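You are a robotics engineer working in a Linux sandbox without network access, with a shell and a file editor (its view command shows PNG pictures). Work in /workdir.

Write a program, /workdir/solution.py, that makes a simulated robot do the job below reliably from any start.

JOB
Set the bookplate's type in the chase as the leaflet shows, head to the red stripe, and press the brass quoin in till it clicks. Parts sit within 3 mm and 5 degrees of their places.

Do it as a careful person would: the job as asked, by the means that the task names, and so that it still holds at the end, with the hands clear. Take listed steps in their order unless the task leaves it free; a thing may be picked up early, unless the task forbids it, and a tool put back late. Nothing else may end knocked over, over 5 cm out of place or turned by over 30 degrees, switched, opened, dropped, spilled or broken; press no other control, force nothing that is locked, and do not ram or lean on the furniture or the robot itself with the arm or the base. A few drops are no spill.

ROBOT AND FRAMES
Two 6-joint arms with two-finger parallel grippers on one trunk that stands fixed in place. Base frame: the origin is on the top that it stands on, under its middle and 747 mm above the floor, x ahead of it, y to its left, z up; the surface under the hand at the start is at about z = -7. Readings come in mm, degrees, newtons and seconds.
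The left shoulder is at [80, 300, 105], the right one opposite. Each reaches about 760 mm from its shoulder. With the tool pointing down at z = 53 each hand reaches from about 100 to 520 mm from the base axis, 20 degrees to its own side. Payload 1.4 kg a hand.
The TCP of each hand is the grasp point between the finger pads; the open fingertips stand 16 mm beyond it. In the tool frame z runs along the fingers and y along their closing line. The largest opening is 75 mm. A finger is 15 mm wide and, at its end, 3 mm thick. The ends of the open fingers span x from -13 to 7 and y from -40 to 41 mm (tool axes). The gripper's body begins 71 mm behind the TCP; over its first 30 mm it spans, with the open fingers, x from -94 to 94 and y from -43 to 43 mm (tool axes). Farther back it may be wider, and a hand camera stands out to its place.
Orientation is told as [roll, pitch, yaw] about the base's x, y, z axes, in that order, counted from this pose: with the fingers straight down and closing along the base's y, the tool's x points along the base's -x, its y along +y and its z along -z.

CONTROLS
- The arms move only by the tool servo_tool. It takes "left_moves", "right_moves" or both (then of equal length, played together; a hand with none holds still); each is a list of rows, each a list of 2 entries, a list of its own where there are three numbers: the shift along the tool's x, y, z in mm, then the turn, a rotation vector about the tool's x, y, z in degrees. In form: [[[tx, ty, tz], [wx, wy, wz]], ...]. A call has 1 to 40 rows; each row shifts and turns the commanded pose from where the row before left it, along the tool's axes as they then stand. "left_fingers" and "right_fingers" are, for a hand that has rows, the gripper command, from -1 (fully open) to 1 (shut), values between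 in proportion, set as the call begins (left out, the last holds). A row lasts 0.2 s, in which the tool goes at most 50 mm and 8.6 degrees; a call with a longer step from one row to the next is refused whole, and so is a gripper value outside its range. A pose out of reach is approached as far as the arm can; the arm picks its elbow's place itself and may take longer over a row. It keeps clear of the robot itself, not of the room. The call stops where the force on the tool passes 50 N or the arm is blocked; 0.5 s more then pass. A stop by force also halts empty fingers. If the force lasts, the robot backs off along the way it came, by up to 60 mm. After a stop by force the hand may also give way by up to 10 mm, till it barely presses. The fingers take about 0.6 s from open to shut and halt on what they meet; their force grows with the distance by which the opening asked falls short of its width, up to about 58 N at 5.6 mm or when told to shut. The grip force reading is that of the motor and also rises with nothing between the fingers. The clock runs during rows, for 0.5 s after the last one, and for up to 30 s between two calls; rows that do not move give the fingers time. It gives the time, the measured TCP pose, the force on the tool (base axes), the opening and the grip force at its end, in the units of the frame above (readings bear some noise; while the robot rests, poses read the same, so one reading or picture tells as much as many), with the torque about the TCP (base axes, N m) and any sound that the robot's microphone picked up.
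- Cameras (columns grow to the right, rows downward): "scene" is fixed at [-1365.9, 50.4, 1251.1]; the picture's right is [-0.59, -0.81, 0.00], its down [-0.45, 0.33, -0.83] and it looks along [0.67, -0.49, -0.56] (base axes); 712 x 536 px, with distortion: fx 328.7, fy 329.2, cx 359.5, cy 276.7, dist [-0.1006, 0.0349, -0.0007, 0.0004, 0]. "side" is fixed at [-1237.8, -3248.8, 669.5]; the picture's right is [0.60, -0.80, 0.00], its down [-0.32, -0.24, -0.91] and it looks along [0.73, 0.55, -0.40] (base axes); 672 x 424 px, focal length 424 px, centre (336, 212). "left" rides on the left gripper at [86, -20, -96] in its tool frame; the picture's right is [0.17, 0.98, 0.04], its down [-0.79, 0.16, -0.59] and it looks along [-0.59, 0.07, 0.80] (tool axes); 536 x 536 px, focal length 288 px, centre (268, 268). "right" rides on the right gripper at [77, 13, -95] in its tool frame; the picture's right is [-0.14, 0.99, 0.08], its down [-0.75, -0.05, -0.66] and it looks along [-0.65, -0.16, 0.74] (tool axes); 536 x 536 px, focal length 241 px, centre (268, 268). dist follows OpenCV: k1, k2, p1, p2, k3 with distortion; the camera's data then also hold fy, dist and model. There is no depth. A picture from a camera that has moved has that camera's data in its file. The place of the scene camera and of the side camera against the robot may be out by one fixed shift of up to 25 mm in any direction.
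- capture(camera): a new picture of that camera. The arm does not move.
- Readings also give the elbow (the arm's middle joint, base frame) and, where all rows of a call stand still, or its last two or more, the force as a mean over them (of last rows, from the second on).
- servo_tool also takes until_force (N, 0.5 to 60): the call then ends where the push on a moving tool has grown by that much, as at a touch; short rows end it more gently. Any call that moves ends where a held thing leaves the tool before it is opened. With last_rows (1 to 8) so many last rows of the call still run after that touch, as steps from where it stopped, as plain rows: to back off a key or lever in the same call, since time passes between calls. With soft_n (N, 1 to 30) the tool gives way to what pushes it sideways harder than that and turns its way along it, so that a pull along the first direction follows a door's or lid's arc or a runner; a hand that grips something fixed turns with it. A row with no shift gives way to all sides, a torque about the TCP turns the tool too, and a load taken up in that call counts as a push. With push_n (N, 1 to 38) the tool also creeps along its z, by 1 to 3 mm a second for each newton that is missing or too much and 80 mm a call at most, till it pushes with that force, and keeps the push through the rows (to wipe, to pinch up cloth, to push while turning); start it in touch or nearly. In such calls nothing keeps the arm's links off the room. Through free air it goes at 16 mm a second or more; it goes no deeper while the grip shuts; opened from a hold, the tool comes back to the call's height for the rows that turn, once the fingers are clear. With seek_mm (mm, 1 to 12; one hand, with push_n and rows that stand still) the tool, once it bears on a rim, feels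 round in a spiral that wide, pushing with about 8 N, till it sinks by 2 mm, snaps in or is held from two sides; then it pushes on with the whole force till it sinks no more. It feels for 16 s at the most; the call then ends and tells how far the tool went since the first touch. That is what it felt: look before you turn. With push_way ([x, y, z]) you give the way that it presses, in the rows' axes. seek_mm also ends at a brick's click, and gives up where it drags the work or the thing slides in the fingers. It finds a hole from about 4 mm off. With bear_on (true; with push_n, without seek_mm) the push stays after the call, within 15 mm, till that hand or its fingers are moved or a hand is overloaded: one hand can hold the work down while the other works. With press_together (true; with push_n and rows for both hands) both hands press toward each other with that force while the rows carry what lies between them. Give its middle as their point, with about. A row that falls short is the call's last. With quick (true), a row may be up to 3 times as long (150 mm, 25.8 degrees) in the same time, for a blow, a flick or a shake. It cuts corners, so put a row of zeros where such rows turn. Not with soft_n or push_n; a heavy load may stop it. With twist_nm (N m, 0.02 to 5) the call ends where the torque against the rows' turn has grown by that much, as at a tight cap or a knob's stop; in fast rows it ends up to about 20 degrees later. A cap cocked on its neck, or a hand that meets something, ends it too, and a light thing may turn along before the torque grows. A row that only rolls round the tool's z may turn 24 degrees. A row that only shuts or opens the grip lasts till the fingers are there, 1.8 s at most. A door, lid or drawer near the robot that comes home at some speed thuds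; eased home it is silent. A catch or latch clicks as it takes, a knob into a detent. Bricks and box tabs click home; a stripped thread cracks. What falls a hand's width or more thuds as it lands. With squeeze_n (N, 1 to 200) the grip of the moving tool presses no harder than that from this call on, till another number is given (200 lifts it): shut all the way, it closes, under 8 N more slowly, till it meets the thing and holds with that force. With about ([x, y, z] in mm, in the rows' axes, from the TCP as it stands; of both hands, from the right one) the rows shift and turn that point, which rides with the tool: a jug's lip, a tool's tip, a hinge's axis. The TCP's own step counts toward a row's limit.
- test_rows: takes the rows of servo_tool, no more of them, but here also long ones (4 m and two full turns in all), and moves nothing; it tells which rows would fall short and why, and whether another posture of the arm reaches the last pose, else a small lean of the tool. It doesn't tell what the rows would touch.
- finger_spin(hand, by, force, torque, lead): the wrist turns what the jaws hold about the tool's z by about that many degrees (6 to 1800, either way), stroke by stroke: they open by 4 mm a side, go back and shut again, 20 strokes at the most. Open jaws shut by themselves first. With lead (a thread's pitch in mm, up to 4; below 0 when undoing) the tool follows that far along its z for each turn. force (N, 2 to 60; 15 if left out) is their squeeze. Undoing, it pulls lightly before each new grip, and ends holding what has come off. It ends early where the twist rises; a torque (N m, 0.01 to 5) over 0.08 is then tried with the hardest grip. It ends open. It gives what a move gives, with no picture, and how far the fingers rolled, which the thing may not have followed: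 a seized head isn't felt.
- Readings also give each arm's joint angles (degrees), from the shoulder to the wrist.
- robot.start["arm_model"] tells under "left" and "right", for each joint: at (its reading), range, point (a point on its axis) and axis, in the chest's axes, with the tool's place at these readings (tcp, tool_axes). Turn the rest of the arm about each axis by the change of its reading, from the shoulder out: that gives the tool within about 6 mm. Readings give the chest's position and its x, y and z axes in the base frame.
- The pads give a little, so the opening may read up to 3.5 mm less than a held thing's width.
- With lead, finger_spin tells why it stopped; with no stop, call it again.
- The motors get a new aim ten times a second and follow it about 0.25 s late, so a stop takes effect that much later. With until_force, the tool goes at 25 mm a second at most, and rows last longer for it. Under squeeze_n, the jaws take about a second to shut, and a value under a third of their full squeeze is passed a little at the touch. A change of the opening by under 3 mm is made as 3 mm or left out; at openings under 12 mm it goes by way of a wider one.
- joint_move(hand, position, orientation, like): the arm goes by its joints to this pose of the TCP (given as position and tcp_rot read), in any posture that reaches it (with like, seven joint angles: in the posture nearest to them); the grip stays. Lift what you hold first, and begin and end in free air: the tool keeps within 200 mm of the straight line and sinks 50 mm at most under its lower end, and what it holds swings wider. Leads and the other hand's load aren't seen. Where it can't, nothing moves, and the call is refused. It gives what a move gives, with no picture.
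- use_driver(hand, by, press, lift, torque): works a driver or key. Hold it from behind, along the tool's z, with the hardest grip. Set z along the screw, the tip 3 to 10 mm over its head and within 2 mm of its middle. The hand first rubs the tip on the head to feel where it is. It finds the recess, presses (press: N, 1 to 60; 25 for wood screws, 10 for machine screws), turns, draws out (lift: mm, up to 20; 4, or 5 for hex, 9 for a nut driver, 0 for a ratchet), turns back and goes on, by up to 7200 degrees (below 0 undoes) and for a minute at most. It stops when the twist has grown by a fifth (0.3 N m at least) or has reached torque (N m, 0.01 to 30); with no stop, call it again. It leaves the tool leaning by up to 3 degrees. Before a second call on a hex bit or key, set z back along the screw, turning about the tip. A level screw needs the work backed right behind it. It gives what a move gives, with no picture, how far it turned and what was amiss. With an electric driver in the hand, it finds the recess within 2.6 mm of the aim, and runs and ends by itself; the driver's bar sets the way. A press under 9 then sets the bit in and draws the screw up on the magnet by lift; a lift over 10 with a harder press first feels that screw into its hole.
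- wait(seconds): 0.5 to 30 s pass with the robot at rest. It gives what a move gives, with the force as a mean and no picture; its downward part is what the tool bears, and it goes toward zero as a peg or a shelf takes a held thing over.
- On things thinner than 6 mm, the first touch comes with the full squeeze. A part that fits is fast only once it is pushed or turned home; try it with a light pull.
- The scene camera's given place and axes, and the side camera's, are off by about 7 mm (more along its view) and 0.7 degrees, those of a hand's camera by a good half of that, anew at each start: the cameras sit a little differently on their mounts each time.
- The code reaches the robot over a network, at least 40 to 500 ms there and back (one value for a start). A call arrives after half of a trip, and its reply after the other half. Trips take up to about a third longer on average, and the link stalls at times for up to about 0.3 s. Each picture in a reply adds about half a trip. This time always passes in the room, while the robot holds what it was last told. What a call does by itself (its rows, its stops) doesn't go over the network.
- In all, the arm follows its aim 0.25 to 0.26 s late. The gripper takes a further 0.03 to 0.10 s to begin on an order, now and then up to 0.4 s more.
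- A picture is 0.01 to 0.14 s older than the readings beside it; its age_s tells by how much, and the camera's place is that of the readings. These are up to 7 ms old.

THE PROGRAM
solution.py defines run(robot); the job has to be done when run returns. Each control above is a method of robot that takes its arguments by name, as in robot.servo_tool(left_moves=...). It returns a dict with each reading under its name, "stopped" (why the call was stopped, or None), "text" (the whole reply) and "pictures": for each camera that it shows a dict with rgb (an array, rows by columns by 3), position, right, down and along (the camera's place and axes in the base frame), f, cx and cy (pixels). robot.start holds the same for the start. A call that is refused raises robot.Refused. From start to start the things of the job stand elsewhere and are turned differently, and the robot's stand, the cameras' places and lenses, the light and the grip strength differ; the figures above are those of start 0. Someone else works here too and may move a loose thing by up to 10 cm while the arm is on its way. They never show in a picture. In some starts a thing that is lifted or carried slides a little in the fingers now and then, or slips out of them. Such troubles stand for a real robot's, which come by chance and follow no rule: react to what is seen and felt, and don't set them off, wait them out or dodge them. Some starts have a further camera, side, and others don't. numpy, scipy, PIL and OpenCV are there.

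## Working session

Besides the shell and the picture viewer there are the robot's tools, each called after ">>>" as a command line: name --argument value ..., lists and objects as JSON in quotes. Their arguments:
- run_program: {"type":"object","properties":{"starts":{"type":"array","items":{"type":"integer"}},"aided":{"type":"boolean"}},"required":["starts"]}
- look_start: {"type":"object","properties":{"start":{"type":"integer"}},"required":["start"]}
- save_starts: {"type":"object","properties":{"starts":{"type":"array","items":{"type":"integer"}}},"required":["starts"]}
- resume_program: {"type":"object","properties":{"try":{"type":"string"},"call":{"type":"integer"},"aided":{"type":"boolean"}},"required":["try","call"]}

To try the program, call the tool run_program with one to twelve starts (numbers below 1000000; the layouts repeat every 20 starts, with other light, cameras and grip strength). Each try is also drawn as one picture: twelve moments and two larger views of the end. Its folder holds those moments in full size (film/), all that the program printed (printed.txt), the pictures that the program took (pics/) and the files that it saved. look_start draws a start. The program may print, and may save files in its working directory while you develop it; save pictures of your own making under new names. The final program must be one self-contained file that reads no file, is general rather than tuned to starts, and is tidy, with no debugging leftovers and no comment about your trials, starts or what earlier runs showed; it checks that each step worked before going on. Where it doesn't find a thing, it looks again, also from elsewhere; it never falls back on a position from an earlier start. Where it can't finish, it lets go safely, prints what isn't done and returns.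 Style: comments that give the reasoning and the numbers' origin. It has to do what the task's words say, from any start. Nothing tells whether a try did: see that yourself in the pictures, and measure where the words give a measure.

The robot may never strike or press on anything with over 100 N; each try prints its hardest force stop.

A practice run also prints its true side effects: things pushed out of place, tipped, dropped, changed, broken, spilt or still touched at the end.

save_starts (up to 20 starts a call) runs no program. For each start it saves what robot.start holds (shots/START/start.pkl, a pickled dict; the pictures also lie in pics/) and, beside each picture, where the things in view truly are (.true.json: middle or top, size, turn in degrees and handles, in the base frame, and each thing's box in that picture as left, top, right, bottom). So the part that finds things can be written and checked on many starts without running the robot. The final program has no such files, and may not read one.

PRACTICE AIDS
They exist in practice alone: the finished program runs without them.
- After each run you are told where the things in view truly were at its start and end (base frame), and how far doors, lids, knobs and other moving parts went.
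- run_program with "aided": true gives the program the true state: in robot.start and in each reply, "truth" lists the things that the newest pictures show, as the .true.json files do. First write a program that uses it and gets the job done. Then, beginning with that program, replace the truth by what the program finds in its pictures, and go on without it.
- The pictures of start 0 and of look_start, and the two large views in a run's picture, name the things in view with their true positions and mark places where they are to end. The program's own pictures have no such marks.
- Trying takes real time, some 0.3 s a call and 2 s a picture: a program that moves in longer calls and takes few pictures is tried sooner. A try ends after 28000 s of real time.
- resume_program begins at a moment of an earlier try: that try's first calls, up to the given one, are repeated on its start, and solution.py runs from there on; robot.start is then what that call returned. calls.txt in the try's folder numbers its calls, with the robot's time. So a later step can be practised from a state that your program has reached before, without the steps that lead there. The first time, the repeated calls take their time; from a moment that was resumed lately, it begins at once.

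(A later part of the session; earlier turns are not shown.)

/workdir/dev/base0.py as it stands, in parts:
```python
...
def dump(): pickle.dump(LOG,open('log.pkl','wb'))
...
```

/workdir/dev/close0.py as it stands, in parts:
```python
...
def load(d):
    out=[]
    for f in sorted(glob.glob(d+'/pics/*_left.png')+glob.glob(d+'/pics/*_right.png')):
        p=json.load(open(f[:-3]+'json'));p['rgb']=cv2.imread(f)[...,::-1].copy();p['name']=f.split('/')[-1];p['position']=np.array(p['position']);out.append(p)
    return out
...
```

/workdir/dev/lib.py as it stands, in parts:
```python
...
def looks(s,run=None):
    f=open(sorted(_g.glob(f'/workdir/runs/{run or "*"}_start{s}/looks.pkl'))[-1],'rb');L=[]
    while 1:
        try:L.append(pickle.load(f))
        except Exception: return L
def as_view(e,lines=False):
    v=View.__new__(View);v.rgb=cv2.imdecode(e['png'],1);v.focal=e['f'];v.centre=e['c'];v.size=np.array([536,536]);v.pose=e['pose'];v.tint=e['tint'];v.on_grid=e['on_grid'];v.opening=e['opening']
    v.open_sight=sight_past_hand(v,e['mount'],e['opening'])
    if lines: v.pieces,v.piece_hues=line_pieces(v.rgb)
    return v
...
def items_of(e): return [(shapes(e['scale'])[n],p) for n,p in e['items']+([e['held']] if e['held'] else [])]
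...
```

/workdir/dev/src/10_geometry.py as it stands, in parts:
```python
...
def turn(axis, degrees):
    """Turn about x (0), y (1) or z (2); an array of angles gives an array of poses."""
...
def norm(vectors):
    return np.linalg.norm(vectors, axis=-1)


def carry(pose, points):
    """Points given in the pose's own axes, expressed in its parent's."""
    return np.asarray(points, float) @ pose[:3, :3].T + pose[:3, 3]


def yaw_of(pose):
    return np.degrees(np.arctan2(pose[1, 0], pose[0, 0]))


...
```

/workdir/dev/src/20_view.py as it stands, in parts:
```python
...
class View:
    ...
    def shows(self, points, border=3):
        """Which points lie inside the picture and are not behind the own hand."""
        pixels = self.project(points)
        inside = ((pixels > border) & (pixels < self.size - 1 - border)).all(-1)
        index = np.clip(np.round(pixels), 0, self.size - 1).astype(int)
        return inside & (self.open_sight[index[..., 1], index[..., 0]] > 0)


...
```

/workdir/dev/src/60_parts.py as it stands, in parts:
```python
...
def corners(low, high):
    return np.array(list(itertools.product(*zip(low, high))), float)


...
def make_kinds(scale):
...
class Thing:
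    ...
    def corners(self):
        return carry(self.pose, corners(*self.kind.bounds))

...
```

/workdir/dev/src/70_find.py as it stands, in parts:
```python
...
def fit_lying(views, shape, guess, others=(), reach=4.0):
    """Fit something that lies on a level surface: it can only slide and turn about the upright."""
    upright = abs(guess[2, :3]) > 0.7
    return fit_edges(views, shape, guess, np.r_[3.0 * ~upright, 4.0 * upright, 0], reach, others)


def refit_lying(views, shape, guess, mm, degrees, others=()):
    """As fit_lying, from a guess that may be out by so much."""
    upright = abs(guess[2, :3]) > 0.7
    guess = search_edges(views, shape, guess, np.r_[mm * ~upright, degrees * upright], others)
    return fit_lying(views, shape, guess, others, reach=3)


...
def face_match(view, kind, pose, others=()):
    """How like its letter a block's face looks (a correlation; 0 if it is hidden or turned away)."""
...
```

```bash
cd /workdir; cat dev/src/60_parts*; bash dev/o.sh 102 | grep -n -m12 -B3 -A3 'see S'; cat dev/o.sh; cat dev/t18.py; cat dev/lib.py
```

```text
# ======================================================================================
# The parts. All sizes were measured by fitting these models to pictures of the things,
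# and hold for a chase of 188 mm; the whole set scales with the chase.
# A part's axes, and the chase's: x along the line, y to the head, z up from its underside.
# ======================================================================================

BLOCK_LENGTH, BLOCK_HEIGHT, INK_HEIGHT = 34.2, 21.55, 23.5
# Each block's width and the outline of its mirrored letter (ink to the right of the way;
# holes after a bar). F and P are not in the bookplate; they are known so as to be left alone.
BLOCKS = {
    "star": (37.5, "0,17.1 2.2,5.2 8.7,8.7 5.2,2.2 17.2,0 5.2,-2.2 8.7,-8.7 2.2,-5.2 0,-17.1 -2.2,-5.2 "
                   "-8.7,-8.7 -5.2,-2.2 -17.2,0 -5.2,2.2 -8.7,8.7 -2.2,5.2"),
    "E": (24.1, "-10.5,15 10.4,15 10.3,8.4 8.1,8.4 8.1,-8.4 10.3,-8.4 10.4,-15 -10.4,-15 -10.4,-2.2 -5.6,-2.2 "
                "-5.1,-8.5 0.5,-8.6 0.5,-3.1 -3.5,-3.1 -3.5,3.6 0.5,3.6 0.5,8.6 -5.1,8.5 -5.6,3.1 -10.5,3.1"),
    "X": (27.1, "-10.9,15 -2.6,15 -2.6,8.7 -3.6,8.6 -1.9,4.1 0.6,8.6 -0.3,8.5 -0.4,15 11.4,15 11.3,8.4 9.5,8.4 "
                "4.9,1.1 10.1,-8.5 11.8,-8.4 11.9,-15 2.8,-15 2.9,-8.7 4.7,-8.6 2.1,-3.2 -1.1,-8.7 0.6,-8.8 "
                "0.7,-15 -12,-15 -11.8,-8.5 -10.1,-8.4 -4.7,0.3 -9,8.4 -10.8,8.4"),
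    "L": (22.6, "-3.1,15 9.6,15 9.4,8.5 7.5,8.5 7.5,-8.4 9.4,-8.4 9.6,-15 -9.6,-15 -9.6,-1.5 -5.1,-1.5 "
                "-4.5,-8.5 0,-8.5 0,8.5 -3,8.5"),
    "I": (14.1, "-5.5,15 5.5,15 5.4,8.4 3.4,8.4 3.4,-8.4 5.4,-8.4 5.5,-15 -5.5,-15 -5.4,-8.4 -3.4,-8.4 "
                "-3.4,8.4 -5.4,8.4"),
    "B": (25.6, "11.2,15 11,8.4 8.9,8.4 8.9,-8.5 11,-8.5 11.2,-15 -3.1,-15 -7.7,-13.9 -10.5,-10.7 -11.2,-6 "
                "-10.3,-2.1 -8.2,0.5 -10.1,3 -10.9,7 -10,11.2 -7.3,14 -3,15 "
                "| -1.7,8.6 -3.1,6.9 -3.1,4.8 -1.7,3.1 1.5,3 1.5,8.6 "
                "| -1.9,-2.5 -3.6,-4.3 -3.5,-6.8 -1.9,-8.6 1.5,-8.7 1.5,-2.4"),
    "R": (28.6, "12.7,15 12.6,8.5 10.3,8.5 10.3,-8.5 12.7,-8.5 12.8,-15 0.4,-15 0.5,-8.4 2.4,-8.4 2.4,-3 "
                "-0.5,-3.1 -1.6,-4.9 -1.9,-11 -3.3,-13.9 -6,-15 -12.8,-15 -12.7,-8.5 -10.1,-8.5 -9.6,-3.2 "
                "-7.8,0 -10.1,2.8 -11,7 -9.9,11.4 -6.9,14.1 -3.1,15 "
                "| -1,8.6 -2.6,6.9 -2.7,4.5 -1.2,2.6 2.4,2.4 2.4,8.7"),
    "S": (21.2, "-8.5,14.4 -5.1,14.3 -4.6,12.4 -1.5,14.4 2,15.1 5.9,13.8 8.2,10.8 9.2,6.5 8.8,1.9 6.9,-1.8 "
                "3.4,-3.7 -1.1,-5.2 -2.4,-7.3 -1.1,-9.6 2.1,-9 4.6,-5 8.9,-4.7 8.9,-14.4 5.5,-14.4 4.9,-12.4 "
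                "1.9,-14.4 -1.6,-15.1 -5.7,-14 -8.3,-10.8 -9.1,-6 -8.5,-1.2 -6.5,2.2 -2.8,4 1.2,5.5 2.4,7.5 "
                "1.2,9.5 -1.7,9 -4,5.4 -8.5,5"),
    "F": (20.0, "-8.3,15 8.3,15 8.3,8.3 6.4,8.3 6.4,-8.5 8.3,-8.5 8.3,-15 -2.8,-15 -2.8,-8.5 0.4,-8.5 0.4,-3.2 "
                "-2.6,-3.2 -2.6,3.5 0.4,3.5 0.4,8.4 -4.3,8.4 -4.3,2.4 -8.3,2.4"),
    "P": (30.0, "13.4,15 13.4,8.3 10.6,8.3 10.6,-8.5 13.4,-8.5 13.4,-15 -3.6,-15 -3.6,-8.5 1.5,-8.5 1.5,-4.2 "
                "-4.5,-3.8 -9.8,-1.8 -12.5,1.5 -13.3,5.7 -12.3,10 -9.3,13.3 -4,15 "
                "| -2,8.3 -4,6.5 -4,4.2 -2,2.4 1.6,2.1 1.6,8.5"),
}
# The forme as the leaflet shows it from above, stripe at the top, in the order of its steps.
FORME = [["star", "X", "E", "star"], ["reglet"], ["S", "I", "R", "B", "I", "L"], ["bar"], ["quoin"]]


def corners(low, high):
    return np.array(list(itertools.product(*zip(low, high))), float)


def centred(width, length, height, bottom=0.0):
    return np.array([[-width / 2, -length / 2, bottom], [width / 2, length / 2, height]])


class Kind:
    """A sort of part at this start's size: its edges with and without the letter, its bounds, and the
    box that it is held by."""

    def __init__(self, name, body, scale, ink=()):
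        shape = copy.deepcopy(body)
        top = (shape.pieces[:, 0, 2] > BLOCK_HEIGHT - 0.1) & bool(ink)
        shape.pieces[top, 4, :2] = shape.pieces[top, 2:4, :2].sum(1)  # a block's top is lighter than what is round it
        for outline in ink:
            for a, b in zip(outline, np.roll(outline, -1, axis=0)):
                # The letter's flanks are dark too, so on the near side its outline lies at their foot.
                inward = np.array([b[1] - a[1], a[0] - b[0], 0]) / norm(b - a)
                for height, facing in ((BLOCK_HEIGHT, -inward), (INK_HEIGHT, inward + [0, 0, 0.2])):
                    shape.line([*a, height], [*b, height], (facing, facing), inward, step=3)
        self.name, self.body, self.shape = name, body.scaled(scale), shape.scaled(scale)
        self.bounds = np.array([self.shape.pieces[:, 0].min(0), self.shape.pieces[:, 0].max(0)])
        self.size = self.bounds[1] - self.bounds[0]
        self.handle = self.shape.boxes[-1]
        self.ink = [outline * scale for outline in ink]
        self.either_way = name in ("star", "I", "reglet", "bar", "quoin")  # the same after a half turn

    def seated(self, pose):
        """Turned as in this pose, but centred over the origin and resting on z = 0."""
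        points = carry(pose, corners(*self.bounds))
        return shift(*-points.mean(0)[:2], -points[:, 2].min()) @ pose

    def rests(self):
        """The ways in which it can lie, upright first; the others are half turns of these."""
        return [self.seated(pose) for pose in (np.eye(4), turn(0, 90), turn(1, 90))[:3 if self.ink else 2]]

    def stands(self):
        """The ways in which it can be put down, upright first. The hand can turn a part far only about the
        fingers' closing line, so one that lies on the wrong face is righted by way of a third."""
        turns = [(0, 0), (0, 90), (0, -90), (1, 90), (1, -90)][:3 if self.name == "quoin" else 5]
        return [self.seated(turn(*way)) for way in turns]

    def half_turns(self, pose):
        """This pose, and those with the same outline in which the letter or the tab points another way."""
        middle = shift(*self.body.boxes[0].mean(0))
        axes = (0, 1, 2) if self.ink else (1,) if self.name == "quoin" else ()
        poses = [pose] + [pose @ middle @ turn(axis, 180) @ inv(middle) for axis in axes]
        lowest = [carry(way, corners(*self.bounds))[:, 2].min() for way in poses]
        return [shift(z=lowest[0] - low) @ way for way, low in zip(poses, lowest)]

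    @functools.cache
    def face(self, step):
        """Points over a block's top and a rim round it, and how light they should look."""
        half = np.ceil((self.size[:2] / 2 + 1.5) / step).astype(int)
        x, y = np.meshgrid(*((np.arange(-n, n) + 0.5) * step for n in half))
        fine = np.full((8 * len(x), 8 * len(x.T)), 0.3, np.float32)
        for outlines, level in (([corners(*self.bounds)[[0, 2, 6, 4], :2]], 1), (self.ink, 0)):
            cv2.fillPoly(fine, [np.int32((outline / step + half) * 8) for outline in outlines], level)
        picture = cv2.resize(cv2.GaussianBlur(fine, (0, 0), 4), x.shape[::-1], interpolation=cv2.INTER_AREA)
        return np.dstack([x, y, 0 * x + self.size[2] - 1]), picture  # halfway up the letter


def make_block(name, scale):
    width, text = BLOCKS[name]
    ink = [np.array([point.split(",") for point in outline.split()], float) for outline in text.split("|")]
    return Kind(name, Shape().box(*centred(width, BLOCK_LENGTH, BLOCK_HEIGHT), step=3), scale, ink)


def make_kinds(scale):
    kinds = {name: make_block(name, scale) for name in BLOCKS}
    for name, thickness in (("reglet", 9.0), ("bar", 17.1)):
        kinds[name] = Kind(name, Shape().box(*centred(126.2, thickness, 20.1)), scale)
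    # The quoin's body tapers over its lowest 5 mm; on it stands a tab to hold it by.
    quoin, profile = Shape(), np.array([[-6.1, 0], [-8.1, 5], [-8.1, 20.1], [8.1, 20.1], [8.1, 5], [6.1, 0]])
    sides = np.roll(profile, -1, axis=0) - profile
    normals = np.c_[np.zeros(6), -sides[:, 1], sides[:, 0]] / norm(sides)[:, None]
    for i, (point, side) in enumerate(zip(profile, sides)):
        if i not in (1, 4):
            quoin.line([-35.1, *point], [35.1, *point], normals[[i - 1, i]])
        for end in (-1, 1):
            quoin.line([35.1 * end, *point], [35.1 * end, *point + side], (normals[i], (end, 0, 0)), step=3)
    quoin.solid(*centred(70.2, 16.2, 20.1, bottom=4)).box(*centred(28, 7.8, 34.2, bottom=20.1), step=3)
    kinds["quoin"] = Kind("quoin", quoin, scale)
    return kinds


class Chase:
    """A frame on a plate. At its foot two shoulders leave a pocket for the quoin."""

    def __init__(self, pose=np.eye(4), scale=1.0):
        self.pose, self.scale = pose, scale
        floor, rim, wall, head, shoulder, pocket = 11.15, 23.05, 64.1, 56.15, -44.0, 36.25
        self.floor, self.rim, self.wall, self.head, self.shoulder = scale * np.array([floor, rim, wall, head, shoulder])
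        shape = Shape().box(*centred(187.6, 171.7, floor), step=6).box(*centred(171.3, 155.4, rim, floor), step=6)
        shape.boxes = shape.boxes[:1]
        right = np.array([[pocket, -head], [pocket, shoulder], [wall, shoulder], [wall, head]])
        inside = np.r_[right, right[::-1] * [-1, 1]]
        for a, b in zip(inside, np.roll(inside, -1, axis=0)):
            inward = np.r_[a[1] - b[1], b[0] - a[0], 0] / norm(b - a)
            shape.line([*a, rim], [*b, rim], ((0, 0, 1), inward), step=5)
            shape.line([*a, floor], [*b, floor], (inward, inward), step=6)
        self.stripe = np.array([[-30.3, 60.85, rim], [30.3, 60.85, rim], [30.3, 73.4, rim], [-30.3, 73.4, rim]])
        for a, b in zip(self.stripe, np.roll(self.stripe, -1, axis=0)):
            shape.line(a, b)
        for sign, solid in itertools.product((-1, 1), ([[0, head, 0], [85.6, 77.7, rim]],
                                                       [[0, -head, 0], [85.6, -77.7, rim]],
                                                       [[wall, -head, 0], [85.6, head, rim]],
                                                       [[pocket, -head, 0], [wall, shoulder, rim]])):
            shape.solid(*np.sort(np.multiply(solid, [sign, 1, 1]), axis=0))
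        self.shape, self.stripe = shape.scaled(scale), self.stripe * scale
        self.type_top = (floor + INK_HEIGHT) * scale

    def covers(self, point, margin=0.0):
        return (abs(carry(inv(self.pose), point)[..., :2]) < self.shape.boxes[0, 1, :2] + margin).all(-1)


class Thing:
    """A part as last seen, and how well the picture matched it."""

    def __init__(self, kind, pose, score):
        self.kind, self.pose, self.score = kind, pose, score

    @property
    def shape(self):
        return self.kind.shape

    @property
    def middle(self):
        return carry(self.pose, self.kind.bounds.mean(0))

    @property
    def corners(self):
        return carry(self.pose, corners(*self.kind.bounds))

    def distance_to(self, points):
        local = carry(inv(self.pose), points)
        return norm(local - np.clip(local, *self.kind.bounds))


44-174 305 pushed [0.2 0.9 -0.2] [-0.78 0.97 0.29]
45-178 310 forme star -0.6 0.4 -1 (0.8) X -0.4 0.3 -0 (0.6) E -0.3 0.2 0 (0.7) star -0.3 0.2 0 (0.7) reglet -0.4 0.2 0 (0.9)
46-178 310 plan S left 2.81 take 0.72 [150 -90.] 0 0 16.0
47:180 316 see S True [-0.3 -0.2 0 0 0 -0.3] 0.67
48-186 323 took S 0.62 [-0.1 0.1 -0.8 0.1 0.6 0.1] -1.1
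49-187 325 put 0.54 (np.int64(0), np.int64(0))
50-189 332 slip [0.6 0.1 -7.2 20.8 0.2 -0.2] 0.46 0.6 11.13 19.7
51-194 341 plan S right 0.57 take 0.15 goal 0 0 16.0
52:197 355 see S True [2 2.4 0 0 0 -179.6] 0.67
53-197 355 plan S right 1.67 take 0.07 [220 -160.] 0 0 16.0
54:199 360 see S True [-0.2 -0.2 0 0 0 -179.9] 0.88
55-199 360 plan S right 0.57 take 0.15 goal 0 0 16.0
56:201 365 see S True [-0.1 -0.2 0 0 0 179.5] 0.65
57-201 365 plan S right 1.67 take 0.07 [220 -160.] 0 0 16.0
58:203 370 see S True [-0.1 -0.2 0 0 0 179.9] 0.87
59-203 370 plan S right 0.57 take 0.15 goal 0 0 16.0
60:205 375 see S True [-0.1 -0.2 0 0 0 -179.8] 0.66
61-205 375 plan S right 1.67 take 0.07 [220 -160.] 0 0 16.0
62:207 380 see S True [-0.1 -0.2 0 0 0 -179.9] 0.87
63-207 380 plan S right 0.57 take 0.15 goal 0 0 16.0
64:209 385 see S True [-0.1 -0.2 0 0 0 179.7] 0.67
65-209 385 plan S right 1.67 take 0.07 [220 -160.] 0 0 16.0
66:211 390 see S True [-0.2 -0.2 0 0 0 -179.4] 0.88
67-211 390 plan S right 0.57 take 0.15 goal 0 0 16.0
68:213 395 see S True [-0.2 -0.2 0 0 0 179.5] 0.64
69-213 395 plan S right 1.67 take 0.07 [220 -160.] 0 0 16.0
70:215 400 see S True [-0.1 -0.2 0 0 0 -179.5] 0.86
71-215 400 plan S right 0.57 take 0.15 goal 0 0 16.0
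72:217 405 see S True [-0.1 -0.1 0 0 0 179.4] 0.67
73-217 405 plan S right 1.67 take 0.07 [220 -160.] 0 0 16.0
74-219 411 see S True [-0.1 -0.1 0 0 0 180.] 0.86
75-219 411 plan S right 0.57 take 0.15 goal 0 0 16.0
#!/bin/bash
# o.sh start [pattern]
d=$(ls -d /workdir/runs/*_start$1 | tail -1)
grep -E "${2:-.}" $d/out.txt | sed 's/  */ /g; s/\[ /[/g; s/ \]/]/g; s/-0\. /0 /g; s/\([0-9]\)\. /\1 /g' | cut -c1-220
from lib import *
def why(J,t,top=6):
    P=J.planner(t);G=grips_for(t.kind)
    for arm in J.arms:
        rows=[]
        for roll in (0,-12,12):
            for g in G:
                T=(t.pose@g.pose@about_pad(turn(0,roll)))[None]
                if T[0,2,2]>-.3 or abs(T[0,2,1])>.3: continue
                q=arm.model.posture(T);r=joint_room(q)[0];r2=joint_room(inverse(arm.side,shift(z=HOVER)@forward(arm.side,q)))[0]
                if r<-3: continue
                f,b,d=P.skin(arm,T,q,*hand_points(g.width+16));rows.append((min(r-4,r2-4,f[0]-2,b[0]-4),roll,np.degrees(np.arccos(-T[0,2,2])),r,r2,f[0],b[0],d[0],*q[0]))
        print(arm.side,len(rows),'margin roll lean room room2 fing bulk doubt q')
        for r in sorted(rows)[::-1][:top]: print(np.round(r,0))
if __name__=='__main__':
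    J=restore(108,77);print(J.arms[0].model.pose(PARKED)[:3,3],J.arms[0].model.values[:3]);t=loose(J,'E');print(t.middle);why(J,t,8)
    J=restore(107,356);t=loose(J,'quoin');print(t.pose);why(J,t,4)
    J=restore(107,362);t=loose(J,'quoin');print(t.pose);why(J,t,4)
    J=restore(104,144);t=loose(J,'reglet');print(t.middle);why(J,t,6)
import glob as _g, pickle, json, time, sys
for _f in sorted(_g.glob('/workdir/dev/src/*.py')): exec(compile(open(_f).read(),_f,'exec'))
def say(*a): pass
def keep(*a): pass
np.set_printoptions(precision=2,suppress=True,linewidth=170)
def read_pose(r,h):
    a=r[h+'_tcp_rot'];return shift(*r[h+'_position'])@turn(2,a[2])@turn(1,a[1])@turn(0,a[0])@TOOL_DOWN
def draw(view,items,z=2,box=None):
    im=cv2.resize(view.rgb[...,::-1],None,fx=z,fy=z,interpolation=cv2.INTER_CUBIC)
    for k,(sh,pose) in enumerate(items):
        P=visible_pieces(view,sh,pose,[it for j,it in enumerate(items) if j!=k])
        for a,b in zip(view.project(carry(pose,P[:,0]-.5*P[:,1])),view.project(carry(pose,P[:,0]+.5*P[:,1]))):
            cv2.line(im,tuple(np.int32(((a+.5)*z-.5)*16)),tuple(np.int32(((b+.5)*z-.5)*16)),(0,255,0),1,cv2.LINE_AA,4)
    if box is not None:
        c,r=box;c=np.clip(np.int32(c),r,536-r);im=im[(c[1]-r)*z:(c[1]+r)*z,(c[0]-r)*z:(c[0]+r)*z]
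    return im[::-1,::-1].copy()
def sheet(ims,cols,name='m',labels=None):
    ims=[i.copy() for i in ims]
    if labels:
        for i,l in zip(ims,labels): cv2.putText(i,str(l),(3,14),0,.45,(0,0,0),3);cv2.putText(i,str(l),(3,14),0,.45,(0,255,255),1)
    H=max(i.shape[0] for i in ims);W=max(i.shape[1] for i in ims)
    ims=[cv2.copyMakeBorder(i,0,H-i.shape[0],0,W-i.shape[1],0) for i in ims]
    while len(ims)%cols: ims.append(ims[0]*0)
    cv2.imwrite('/workdir/pics/'+name+'.png',np.vstack([np.hstack(ims[i:i+cols]) for i in range(0,len(ims),cols)]))
def truth(s,run='010'):
    T={}
    for e in pickle.load(open(f'/workdir/runs/{run}_start{s}/log.pkl','rb')):
        t=e['truth'];t=t['things'] if isinstance(t,dict) else t
        for x in t or []:
            if x['centre'][2]>-50 and not any(k[0]==x['name'] and norm(np.array(k[1])-x['centre'])<5 for k in T): T[x['name'],tuple(x['centre'])]=x
    return list(T.values())
def mosaic(V,z=20,res=1.5,box=(-50,700,-560,660)):
    X,Y=np.meshgrid(np.arange(box[1],box[0],-res),np.arange(box[3],box[2],-res),indexing='ij');P=np.dstack([X,Y,0*X+z]);best=np.zeros(X.shape);out=np.zeros(X.shape+(3,),np.uint8)
    for v in V:
        w=v.shows(P)*v.eye[2]/norm(P-v.eye)**3;m=w>best;out[m]=sample(v.rgb,v.project(P))[m];best[m]=w[m]
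    return out[...,::-1].copy(),lambda p:(int((box[3]-p[1])/res),int((box[1]-p[0])/res))
def draw_truth(im,f,T):
    for t in T:
        if 'size' in t:
            c=carry(flat(*t['centre'],t['yaw']),np.array([[1,1,0],[1,-1,0],[-1,-1,0],[-1,1,0]])*t['size']/2);cv2.polylines(im,[np.array([f(p) for p in c])],True,(0,255,0),1)
class Fake: pass
def survey(s,run='010'):
    L=pickle.load(open(f'/workdir/runs/{run}_start{s}/log.pkl','rb'));R=Fake();R.start=dict(L[0]['r']);R.start['pictures']={e['h']:e['pic'] for e in (L[0],L[2])}
    arms=[Arm(R,h) for h in SIDE];S=[]
    for a in arms:
        V=[]
        for e in L:
            if e['h']==a.side and e['r'][a.side+'_opening']>70: a.take(e['r']);V.append(a.as_view(e['pic']))
        S.append(V)
    calibrate(arms,S);return arms,S
STARTS=(101,102,103,104,106,110,112,115,116,117)
def bundle(make,P0,inst,spread,its=6,psd=3.):
    "inst: list of dict(views,pose,scale); fits shared params"
    K=list(P0);p=dict(P0);k=len(K);spread=np.maximum(spread,1e-4)
    for it in range(its):
        sh=make(p);H=np.zeros((k,k));G=np.zeros(k);dP=[]
        for n in K:
            q=dict(p);q[n]+=1e-5;dP.append(make(q).pieces[:,0]-sh.pieces[:,0])
        for c in inst:
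            f=fit_edges(c['views'],sh.scaled(c['scale']),c['pose'],spread,reach=5 if it<2 else 3);c['pose']=f.pose;c['scale']*=f.size;c['fit']=f
            T=c['pose']@np.diag([c['scale']]*3+[1]);M=np.diag(np.r_[np.zeros(k),1/spread**2]);b=np.zeros(k+7)
            if 's0' in c: M[-1,-1]+=1/.0015**2;b[-1]-=(c['scale']/c['s0']-1)/.0015**2
            for v in c['views']:
                P=visible_pieces(v,sh,T)
                if not len(P): continue
                idx=[np.argmin(norm((sh.pieces-x).reshape(-1,15))) for x in P]
                m,nr,off,cl=edge_candidates(v,P,T,4);w=cl*np.exp(-.5*(off/(1.8 if it<2 else .7))**2);w/=w.sum(1,keepdims=True)+.25
                r=(w*off).sum(1)/(w.sum(1)+1e-9);w=w.sum(1)/.5**2
                J=np.array([((v.project(carry(T,P[:,0]+d[idx]))-m)*nr).sum(1)*1e5 for d in dP]+[((v.project(carry(T@from_vector(u*1e-5),P[:,0]*(1+u[6]*1e-5)))-m)*nr).sum(1)*1e5 for u in np.eye(7)]).T
                M+=(J.T*w)@J;b+=J.T@(w*r)
            X=M[:k,k:]@inv(M[k:,k:]);H+=M[:k,:k]-X@M[k:,:k];G+=b[:k]-X@b[k:]
        pr=np.full(k,1/psd**2);d=np.linalg.solve(H+np.diag(pr),G-pr*np.array([p[n]-P0[n] for n in K]))
        for n,x in zip(K,d):p[n]+=x
    print({n:round(float(x),2) for n,x in p.items()},np.array([c['fit'].score for c in inst]));return p
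def wide(views,sh,pose,r=15,a=3):
    P=[(v,visible_pieces(v,sh,pose)) for v in views];D=np.array(list(itertools.product(np.arange(-r,r+1.),np.arange(-r,r+1.),[0])));best=(-9e9,)
    F=[edge_field(v.rgb,1.,.04) for v in views]
    for y in np.arange(-a,a+1.):
        T=shift(*pose[:3,3])@turn(2,y)@shift(*-pose[:3,3])@pose;sc=0
        for (v,p),f in zip(P,F):
            if not len(p): continue
            m=carry(T,p[:,0]);t=v.project(carry(T,p[:,0]+p[:,1]))-v.project(m);an=2*np.arctan2(t[:,0],-t[:,1]);sc=sc+(sample(f,v.project(m+D[:,None]))*np.c_[np.cos(an),np.sin(an)]).sum((1,2))
        if np.max(sc)>best[0]: best=(np.max(sc),shift(*D[np.argmax(sc)])@T)
    return best[1]
def looks(s,run=None):
    f=open(sorted(_g.glob(f'/workdir/runs/{run or "*"}_start{s}/looks.pkl'))[-1],'rb');L=[]
    while 1:
        try:L.append(pickle.load(f))
        except Exception: return L
def as_view(e,lines=False):
    v=View.__new__(View);v.rgb=cv2.imdecode(e['png'],1);v.focal=e['f'];v.centre=e['c'];v.size=np.array([536,536]);v.pose=e['pose'];v.tint=e['tint'];v.on_grid=e['on_grid'];v.opening=e['opening']
    v.open_sight=sight_past_hand(v,e['mount'],e['opening'])
    if lines: v.pieces,v.piece_hues=line_pieces(v.rgb)
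    return v
@functools.cache
def shapes(scale): return {'chase':Chase(scale=scale).shape,**{n:k.shape for n,k in make_kinds(scale).items()}}
def items_of(e): return [(shapes(e['scale'])[n],p) for n,p in e['items']+([e['held']] if e['held'] else [])]
def restore(s,call=None,run=None,carve=True):
    "a Job with arms, room, stock as at a call of a debug run"
    L=[e for e in looks(s,run) if call is None or e['n']<=call];J=Job.__new__(Job);J.arms=[];J.shunned=[]
    for side in SIDE:
        e=[x for x in L if x['side']==side][-1];a=Arm.__new__(Arm);a.side=side;a.model=ArmModel(side);a.model.values=e['values'];a.mount=e['mount'];a.grid=e['grid'];a.joints=e['joints'];a.fix=np.eye(4);a.aim=a.read=forward(side,a.joints);a.opening=e['opening'];J.arms.append(a)
    e=L[-1];J.arm=J.arms[e['side']=='right'];J.room=None
    if carve:
        J.room=Room([as_view(x,True) for x in L[:18] if x['on_grid']],e['grid'])
        for x in L[18:]:
            if x['on_grid'] and not any(max(np.divide(apart(x['pose'],p),(60,20)))<1 for p in J.room.cameras): J.room.take_in(as_view(x,True))
    fc,an=globals()['find_chase'],Stock.add_new
    globals()['find_chase']=lambda v:Chase(e['items'][0][1],e['scale']);Stock.add_new=lambda *a:None
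    K=J.stock=Stock([],J.room and J.room.leaflet);globals()['find_chase']=fc;Stock.add_new=an;K.lumps=e['lumps']
    for n,p in e['items'][1:]:
        t=Thing(K.kinds[n],p,.9);sl=[x for x in K.slots if not x.thing and x.kind is t.kind and (abs(K.offset(x,p))<[8,14,4,9,9,15]).all()]
        if sl: sl[0].thing=t
        else: K.loose.append(t)
    J.L=L;return J
def loose(J,name): return [t for t in J.stock.loose if t.kind.name==name][0]
```

```bash
cd /workdir; ls runs/022_start102 runs/022_start102/pics | head -30; cat runs/022_start102/printed.txt | tail -20; cat dev/dbg.py; cat dev/w.py
```

```text
runs/022_start102:
calls.txt
film
film.png
looks.pkl
out.txt
pics
printed.txt
solution.py

runs/022_start102/pics:
000_left.json
000_left.png
000_right.json
000_right.png
000_scene.json
000_scene.png
005_left.json
005_left.png
008_left.json
008_left.png
010_left.json
010_left.png
013_left.json
013_left.png
015_left.json
015_left.png
018_left.json
018_left.png
021_left.json
Not done, because the work goes round in circles. Still to be set: S, I, R, B, I, L, bar, quoin.
import pickle,time,traceback
np.set_printoptions(precision=2,suppress=True,linewidth=200)
_OUT=open('out.txt','w');_T=[0.];_N=[0];_PICS=[]
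def say(*a): print('%3d %5.0f'%(_N[0],_T[0]),*[np.round(x,2) if isinstance(x,(float,np.floating)) else x for x in a],file=_OUT,flush=True)
class Spy:
    def __init__(s,r): s.r=r;s.start=r.start;s.Refused=r.Refused;s.last=r.start
    def __getattr__(s,n):
        def f(**k):
            _N[0]+=1;o=getattr(s.r,n)(**k);_T[0]=o.get('time',_T[0])
            if n!='capture': s.last=o
            if o.get('truth'): s.truth=o['truth']
            return o
        return f
def overlay(view,items,name):
    z=2;im=cv2.resize(view.rgb[...,::-1],None,fx=z,fy=z,interpolation=cv2.INTER_CUBIC)
    for k,(sh,pose) in enumerate(items):
        P=visible_pieces(view,sh,pose,[it for j,it in enumerate(items) if j!=k])
        for a,b in zip(view.project(carry(pose,P[:,0]-.4*P[:,1])),view.project(carry(pose,P[:,0]+.4*P[:,1]))):
            cv2.line(im,tuple(np.int32(((a+.5)*z-.5)*16)),tuple(np.int32(((b+.5)*z-.5)*16)),(0,255,0),1,cv2.LINE_AA,4)
    cv2.imwrite('v%03d%s.jpg'%(_N[0],name),im[::-1,::-1],[1,88])
_LAST=[None];_KF=open('looks.pkl','wb')
def keep(job,view,arm):
    K=job.stock;items=[('chase',K.chase.pose)]+[(t.kind.name,t.pose) for t in K.lying]
    pickle.dump(dict(n=_N[0],side=arm.side,pose=view.pose,mount=arm.mount,opening=view.opening,on_grid=view.on_grid,tint=view.tint,f=view.focal,c=view.centre,scale=K.chase.scale,items=items,lumps=list(K.lumps),values=arm.model.values,grid=arm.grid,joints=view.joints,
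        held=(K.held.kind.name,K.held.pose) if K.held else None,png=cv2.imencode('.png',view.rgb)[1]),_KF);_KF.flush()
# w.py start[:run] name cols radius zoom calls...  : crops round a named thing
from lib import *
import os
if os.path.exists('/workdir/pics/m.png'): os.remove('/workdir/pics/m.png')
cols,r,z=map(int,sys.argv[1:4]);IM=[];N=[]
for a in sys.argv[4:]:
    if '/' in a: s,name=a.split('/');L=looks(*s.split(':'));continue
    n,_,m=a.rstrip('o').partition('@');e=min(L,key=lambda e:abs(e['n']-int(n)));v=as_view(e);f=min(L,key=lambda e:abs(e['n']-int(m or n)))
    P=[p for k,p in f['items']+([f['held']] if f['held'] else []) if k==name];tool=v.pose@inv(e['mount'])
    c=v.project(min((carry(p,[0,0,10]) for p in P),key=lambda p:norm(p-tool[:3,3])) if P else carry(tool,[0,0,40]))
    IM.append(draw(v,items_of(f) if 'o' in a else [],z,(c,r)));N.append(e['n'])
sheet(IM,cols,labels=N)
```

```bash
cd /workdir/dev; python3 w.py 3 70 3 102/S 180 197 199 182 201 203 && echo ok
```

```text
ok
```

View /workdir/pics/m.png

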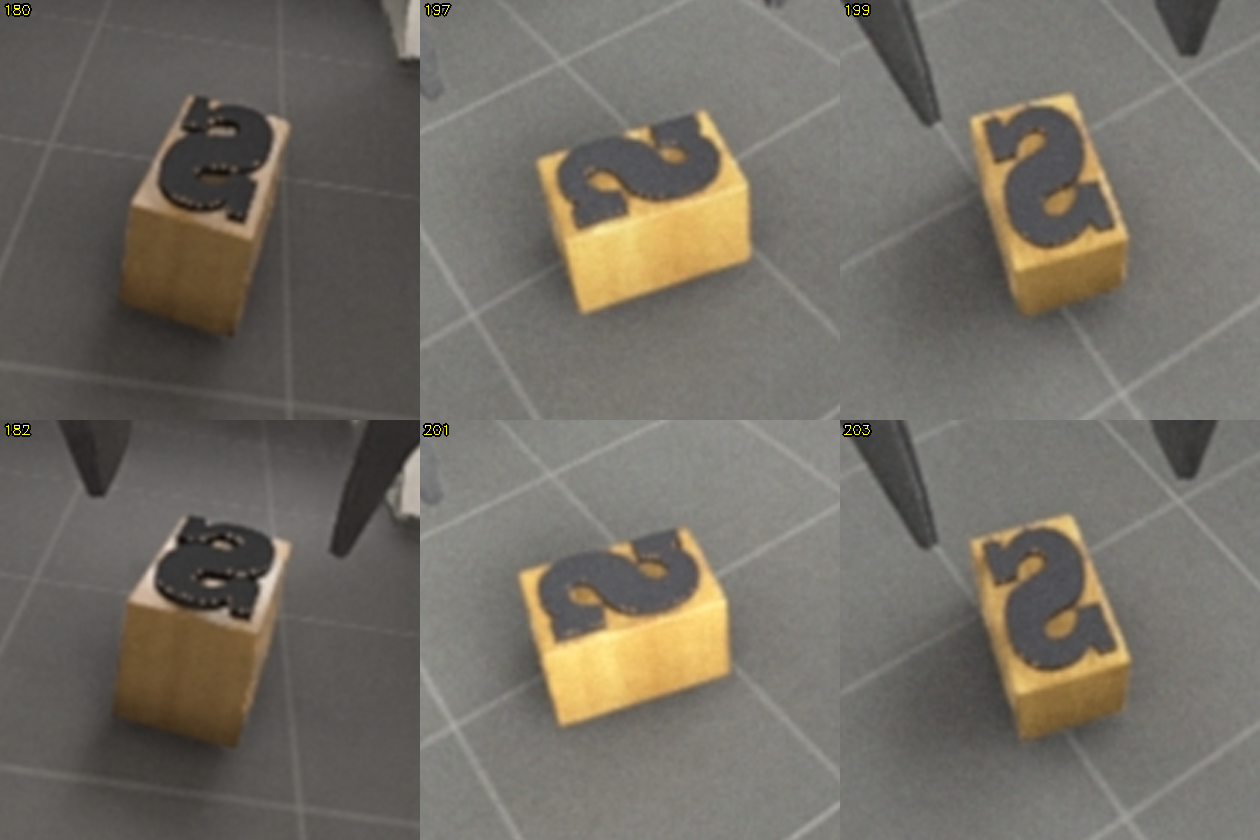

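>>> save_starts --starts '[100,101,102,103,104,105,106,107,108,109,110,111,112,113,114,115,116,117,118,119]'

```text
shots/100: start.pkl, pics/000_scene.true.json, pics/000_right.true.json, pics/000_left.true.json, pics/000_side.true.json
shots/101: start.pkl, pics/000_scene.true.json, pics/000_right.true.json, pics/000_left.true.json, pics/000_side.true.json
shots/102: start.pkl, pics/000_scene.true.json, pics/000_right.true.json, pics/000_left.true.json
shots/103: start.pkl, pics/000_scene.true.json, pics/000_right.true.json, pics/000_left.true.json, pics/000_side.true.json
shots/104: start.pkl, pics/000_scene.true.json, pics/000_right.true.json, pics/000_left.true.json, pics/000_side.true.json
shots/105: start.pkl, pics/000_scene.true.json, pics/000_right.true.json, pics/000_left.true.json, pics/000_side.true.json
shots/106: start.pkl, pics/000_scene.true.json, pics/000_right.true.json, pics/000_left.true.json, pics/000_side.true.json
shots/107: start.pkl, pics/000_scene.true.json, pics/000_right.true.json, pics/000_left.true.json, pics/000_side.true.json
shots/108: start.pkl, pics/000_scene.true.json, pics/000_right.true.json, pics/000_left.true.json, pics/000_side.true.json
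shots/109: start.pkl, pics/000_scene.true.json, pics/000_right.true.json, pics/000_left.true.json, pics/000_side.true.json
shots/110: start.pkl, pics/000_scene.true.json, pics/000_right.true.json, pics/000_left.true.json, pics/000_side.true.json
shots/111: start.pkl, pics/000_scene.true.json, pics/000_right.true.json, pics/000_left.true.json, pics/000_side.true.json
shots/112: start.pkl, pics/000_scene.true.json, pics/000_right.true.json, pics/000_left.true.json, pics/000_side.true.json
shots/113: start.pkl, pics/000_scene.true.json, pics/000_right.true.json, pics/000_left.true.json, pics/000_side.true.json
shots/114: start.pkl, pics/000_scene.true.json, pics/000_right.true.json, pics/000_left.true.json, pics/000_side.true.json
shots/115: start.pkl, pics/000_scene.true.json, pics/000_right.true.json, pics/000_left.true.json, pics/000_side.true.json
shots/116: start.pkl, pics/000_scene.true.json, pics/000_right.true.json, pics/000_left.true.json, pics/000_side.true.json
shots/117: start.pkl, pics/000_scene.true.json, pics/000_right.true.json, pics/000_left.true.json
shots/118: start.pkl, pics/000_scene.true.json, pics/000_right.true.json, pics/000_left.true.json, pics/000_side.true.json
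shots/119: start.pkl, pics/000_scene.true.json, pics/000_right.true.json, pics/000_left.true.json, pics/000_side.true.json
```

```bash
cd /workdir; ls shots/102 shots/102/pics; python3 -c "
import json,glob
for f in glob.glob('shots/102/pics/*.true.json'):
    t=json.load(open(f)); t=t['things'] if isinstance(t,dict) else t
    print(f,[(x['name'],x.get('yaw')) for x in t][:30])
"; ls runs | grep -E '^01[5-9]|^02' | tr '\n' ' '
```

```text
shots/102:
pics
start.pkl

shots/102/pics:
000_left.json
000_left.png
000_left.true.json
000_right.json
000_right.png
000_right.true.json
000_scene.json
000_scene.png
000_scene.true.json
shots/102/pics/000_scene.true.json [('type chase', 167.0), ('star block', 162.0), ('letter e block', -85.0), ('letter x block', -74.0), ('star block', -38.0), ('letter l block', 178.0), ('letter i block', 155.0), ('letter b block', 78.0), ('letter r block', 8.0), ('letter i block', -18.0), ('letter s block', 65.0), ('wooden reglet', 143.0), ('metal furniture bar', -103.0), ('spring quoin', -51.0), ('letter f block', -102.0), ('letter p block', -45.0)]
shots/102/pics/000_right.true.json [('type chase', 167.0), ('star block', 162.0), ('letter e block', -85.0), ('letter x block', -74.0), ('star block', -38.0), ('letter l block', 178.0), ('letter i block', 155.0), ('letter b block', 78.0), ('letter r block', 8.0), ('letter i block', -18.0), ('letter s block', 65.0), ('wooden reglet', 143.0), ('metal furniture bar', -103.0), ('spring quoin', -51.0), ('letter f block', -102.0), ('letter p block', -45.0)]
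shots/102/pics/000_left.true.json [('type chase', 167.0), ('star block', 162.0), ('letter e block', -85.0), ('letter x block', -74.0), ('star block', -38.0), ('letter l block', 178.0), ('letter i block', 155.0), ('letter b block', 78.0), ('letter r block', 8.0), ('letter i block', -18.0), ('letter s block', 65.0), ('wooden reglet', 143.0), ('metal furniture bar', -103.0), ('spring quoin', -51.0), ('letter f block', -102.0), ('letter p block', -45.0)]
015_start103 015_start112 016_start103 016_start112 017_start103 017_start112 018_start103 018_start107 019_start101 019_start105 019_start106 019_start115 019_start116 019_start117 020_start100 020_start102 020_start104 020_start107 020_start108 020_start117 021_start109 021_start110 021_start111 021_start113 021_start114 021_start118 022_start102 022_start108 022_start109 022_start110 022_start111 022_start113 022_start114 022_start117 022_start118 022_start119 
```

```bash
cd /workdir/dev; cat >> lib.py <<'E'

def true0(s):
    T={}
    for f in _g.glob(f'/workdir/shots/{s}/pics/*.true.json'):
        t=json.load(open(f));t=t['things'] if isinstance(t,dict) else t
        for x in t: T[x['name'],tuple(x['centre'])]=x
    return list(T.values())
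E
cat > t24.py <<'E'
from lib import *
D=[]
for d in sorted(_g.glob('/workdir/runs/019*')+_g.glob('/workdir/runs/02[02]*')+_g.glob('/workdir/runs/017*')):
    run,s=d.split('/')[-1].split('_start');L=looks(s,run);K=make_kinds(L[0]['scale'])
    for n in 'SX':
        t=[x for x in true0(s) if x['name']==f'letter {n.lower()} block']
        if not t: continue
        t=t[0];row=[];first=None
        for e in L:
            P=[p for k,p in e['items'] if k==n and norm(p[:2,3]-t['centre'][:2])<25]
            if not P or not e['on_grid']: continue
            p=P[0];ok=abs((yaw_of(p)-t['yaw']+180)%360-180)<90
            if first is None: first=ok
            last=ok
            p=p if ok else p@turn(2,180)
            dist=norm(e['pose'][:3,3]-p[:3,3])
            if dist>260: continue
            v=as_view(e)
            if v.shows(carry(p,corners(*K[n].bounds))).mean()<1: continue
            O=[it for it,(k,q) in zip(items_of({**e,'items':[i for i in e['items'] if i[0] not in 'FP']}),[i for i in e['items'] if i[0] not in 'FP']+[('h',0)]) if k!=n]
            p=refit_lying([v],K[n].body,p,5,4,O).pose
            sc=[]
            for q in (p,p@turn(2,180)):
                f=fit_lying([v],K[n].shape,q,O,reach=3);sc.append((face_match(v,K[n],f.pose,O),f.score))
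            row.append('%d:%+.0f/%+.0f'%(dist,100*(sc[0][0]-sc[1][0]),100*(sc[0][1]-sc[1][1])));D.append((s,run,n,e,p,dist))
        if first is not None: print(run,s,n,int(first),int(last),' '.join(row[-10:]))
pickle.dump(D,open('/tmp/sx.pkl','wb'))
E
python3 t24.py
```

```text
Traceback (most recent call last):
  File "/workdir/dev/t24.py", line 3, in <module>
    for d in sorted(_g.glob('/workdir/runs/019*')+_g.glob('/workdir/runs/02[02]*')+_g.glob('/workdir/runs/017*')):
                    ^^
NameError: name '_g' is not defined
```

```bash
cd /workdir/dev; sed -i '1a import glob as _g' t24.py; python3 t24.py
```

```text
017 103 X 1 1 184:+8/+16 163:+7/+16
017 112 S 1 1 198:+0/+1 179:-0/+1 163:+0/+0 175:+2/+4 156:+2/+4
017 112 X 1 1 227:+5/+19 207:+5/+12 187:+5/+13 167:+5/+13 192:+7/+12 170:+5/+11
019 101 S 1 1 254:+2/+1 153:+2/+5 130:+2/+6 108:+2/+4 244:+1/+2 183:+1/+1 160:+1/+1
019 105 S 1 1 254:+1/+3 259:+0/+0 249:+1/+0 215:+2/+4 224:+2/+1 204:+2/+2 188:+0/+1 174:+0/+2 156:+1/+1
019 105 X 1 1 190:+1/+0
019 106 S 1 1 186:+1/+4 164:+1/+3
019 106 X 1 1 194:+4/+11 173:+3/+11
019 115 S 1 1 181:-0/+4 182:+1/+5 182:+1/+6 161:-1/+7
019 115 X 1 1 157:+3/+10
019 116 S 1 1 216:+1/-0 213:+0/+2 192:+2/+2 167:+1/+3
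019 116 X 1 1 183:+6/+10 164:+4/+11
019 117 S 1 1 193:+1/+3 173:+1/+2
019 117 X 1 1 189:+2/+9 169:+1/+10
020 100 S 1 1 191:-0/+4 180:+0/+6 193:-0/+2 182:+1/+4 192:+0/+2 171:-0/+3
020 100 X 1 1 188:+4/+10 168:+4/+10
020 102 S 1 1 169:+2/+1 150:+2/+0
020 102 X 1 1 226:+5/+15 178:+4/+10 157:+1/+8
020 104 S 1 1 188:+1/+0 164:+1/+3
020 104 X 1 1 183:+3/+11 164:+2/+10
020 107 S 1 1 200:+1/+3 181:+1/+4 191:+2/-0 173:+2/-0 159:+2/-1 198:+1/+1 177:+1/+1
020 107 X 1 1 187:+3/+7 170:+2/+6
020 108 S 0 0 
020 108 X 1 1 181:+4/+11 160:+1/+8
020 117 S 1 1 188:+1/+3 169:+1/+4
020 117 X 1 1 190:+3/+12 169:+1/+13
022 102 S 1 1 168:+2/+1 149:+2/-0
022 102 X 1 1 226:+5/+13 173:+2/+8 155:+1/+5
022 108 S 1 1 189:+1/+5 165:+2/+5
022 108 X 1 1 187:+6/+13 166:+5/+13
022 109 S 1 1 194:+0/+5 174:+0/+4
022 109 X 1 1 185:+2/+12 166:-0/+12
022 110 S 1 1 188:+2/+3 165:+1/+4
022 110 X 1 1 187:+5/+15 162:+5/+15
022 111 S 1 1 227:+0/-2 209:+1/+2 188:+0/+1 168:+0/-1
022 111 X 1 1 188:+3/+13 167:+1/+14 148:-0/+13 193:+2/+13 171:+0/+12
022 114 S 0 0 178:-1/+2 155:-0/+3
022 114 X 1 1 191:+5/+10 170:+4/+13
022 117 S 1 1 188:+2/-1
022 117 X 1 1 184:+2/+10 166:+0/+11
022 118 S 1 1 179:+1/+4 159:+1/+5
022 118 X 1 1 219:+6/+14 203:+7/+17 178:+6/+19
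022 119 S 1 1 185:+2/+3 161:+1/+4
```

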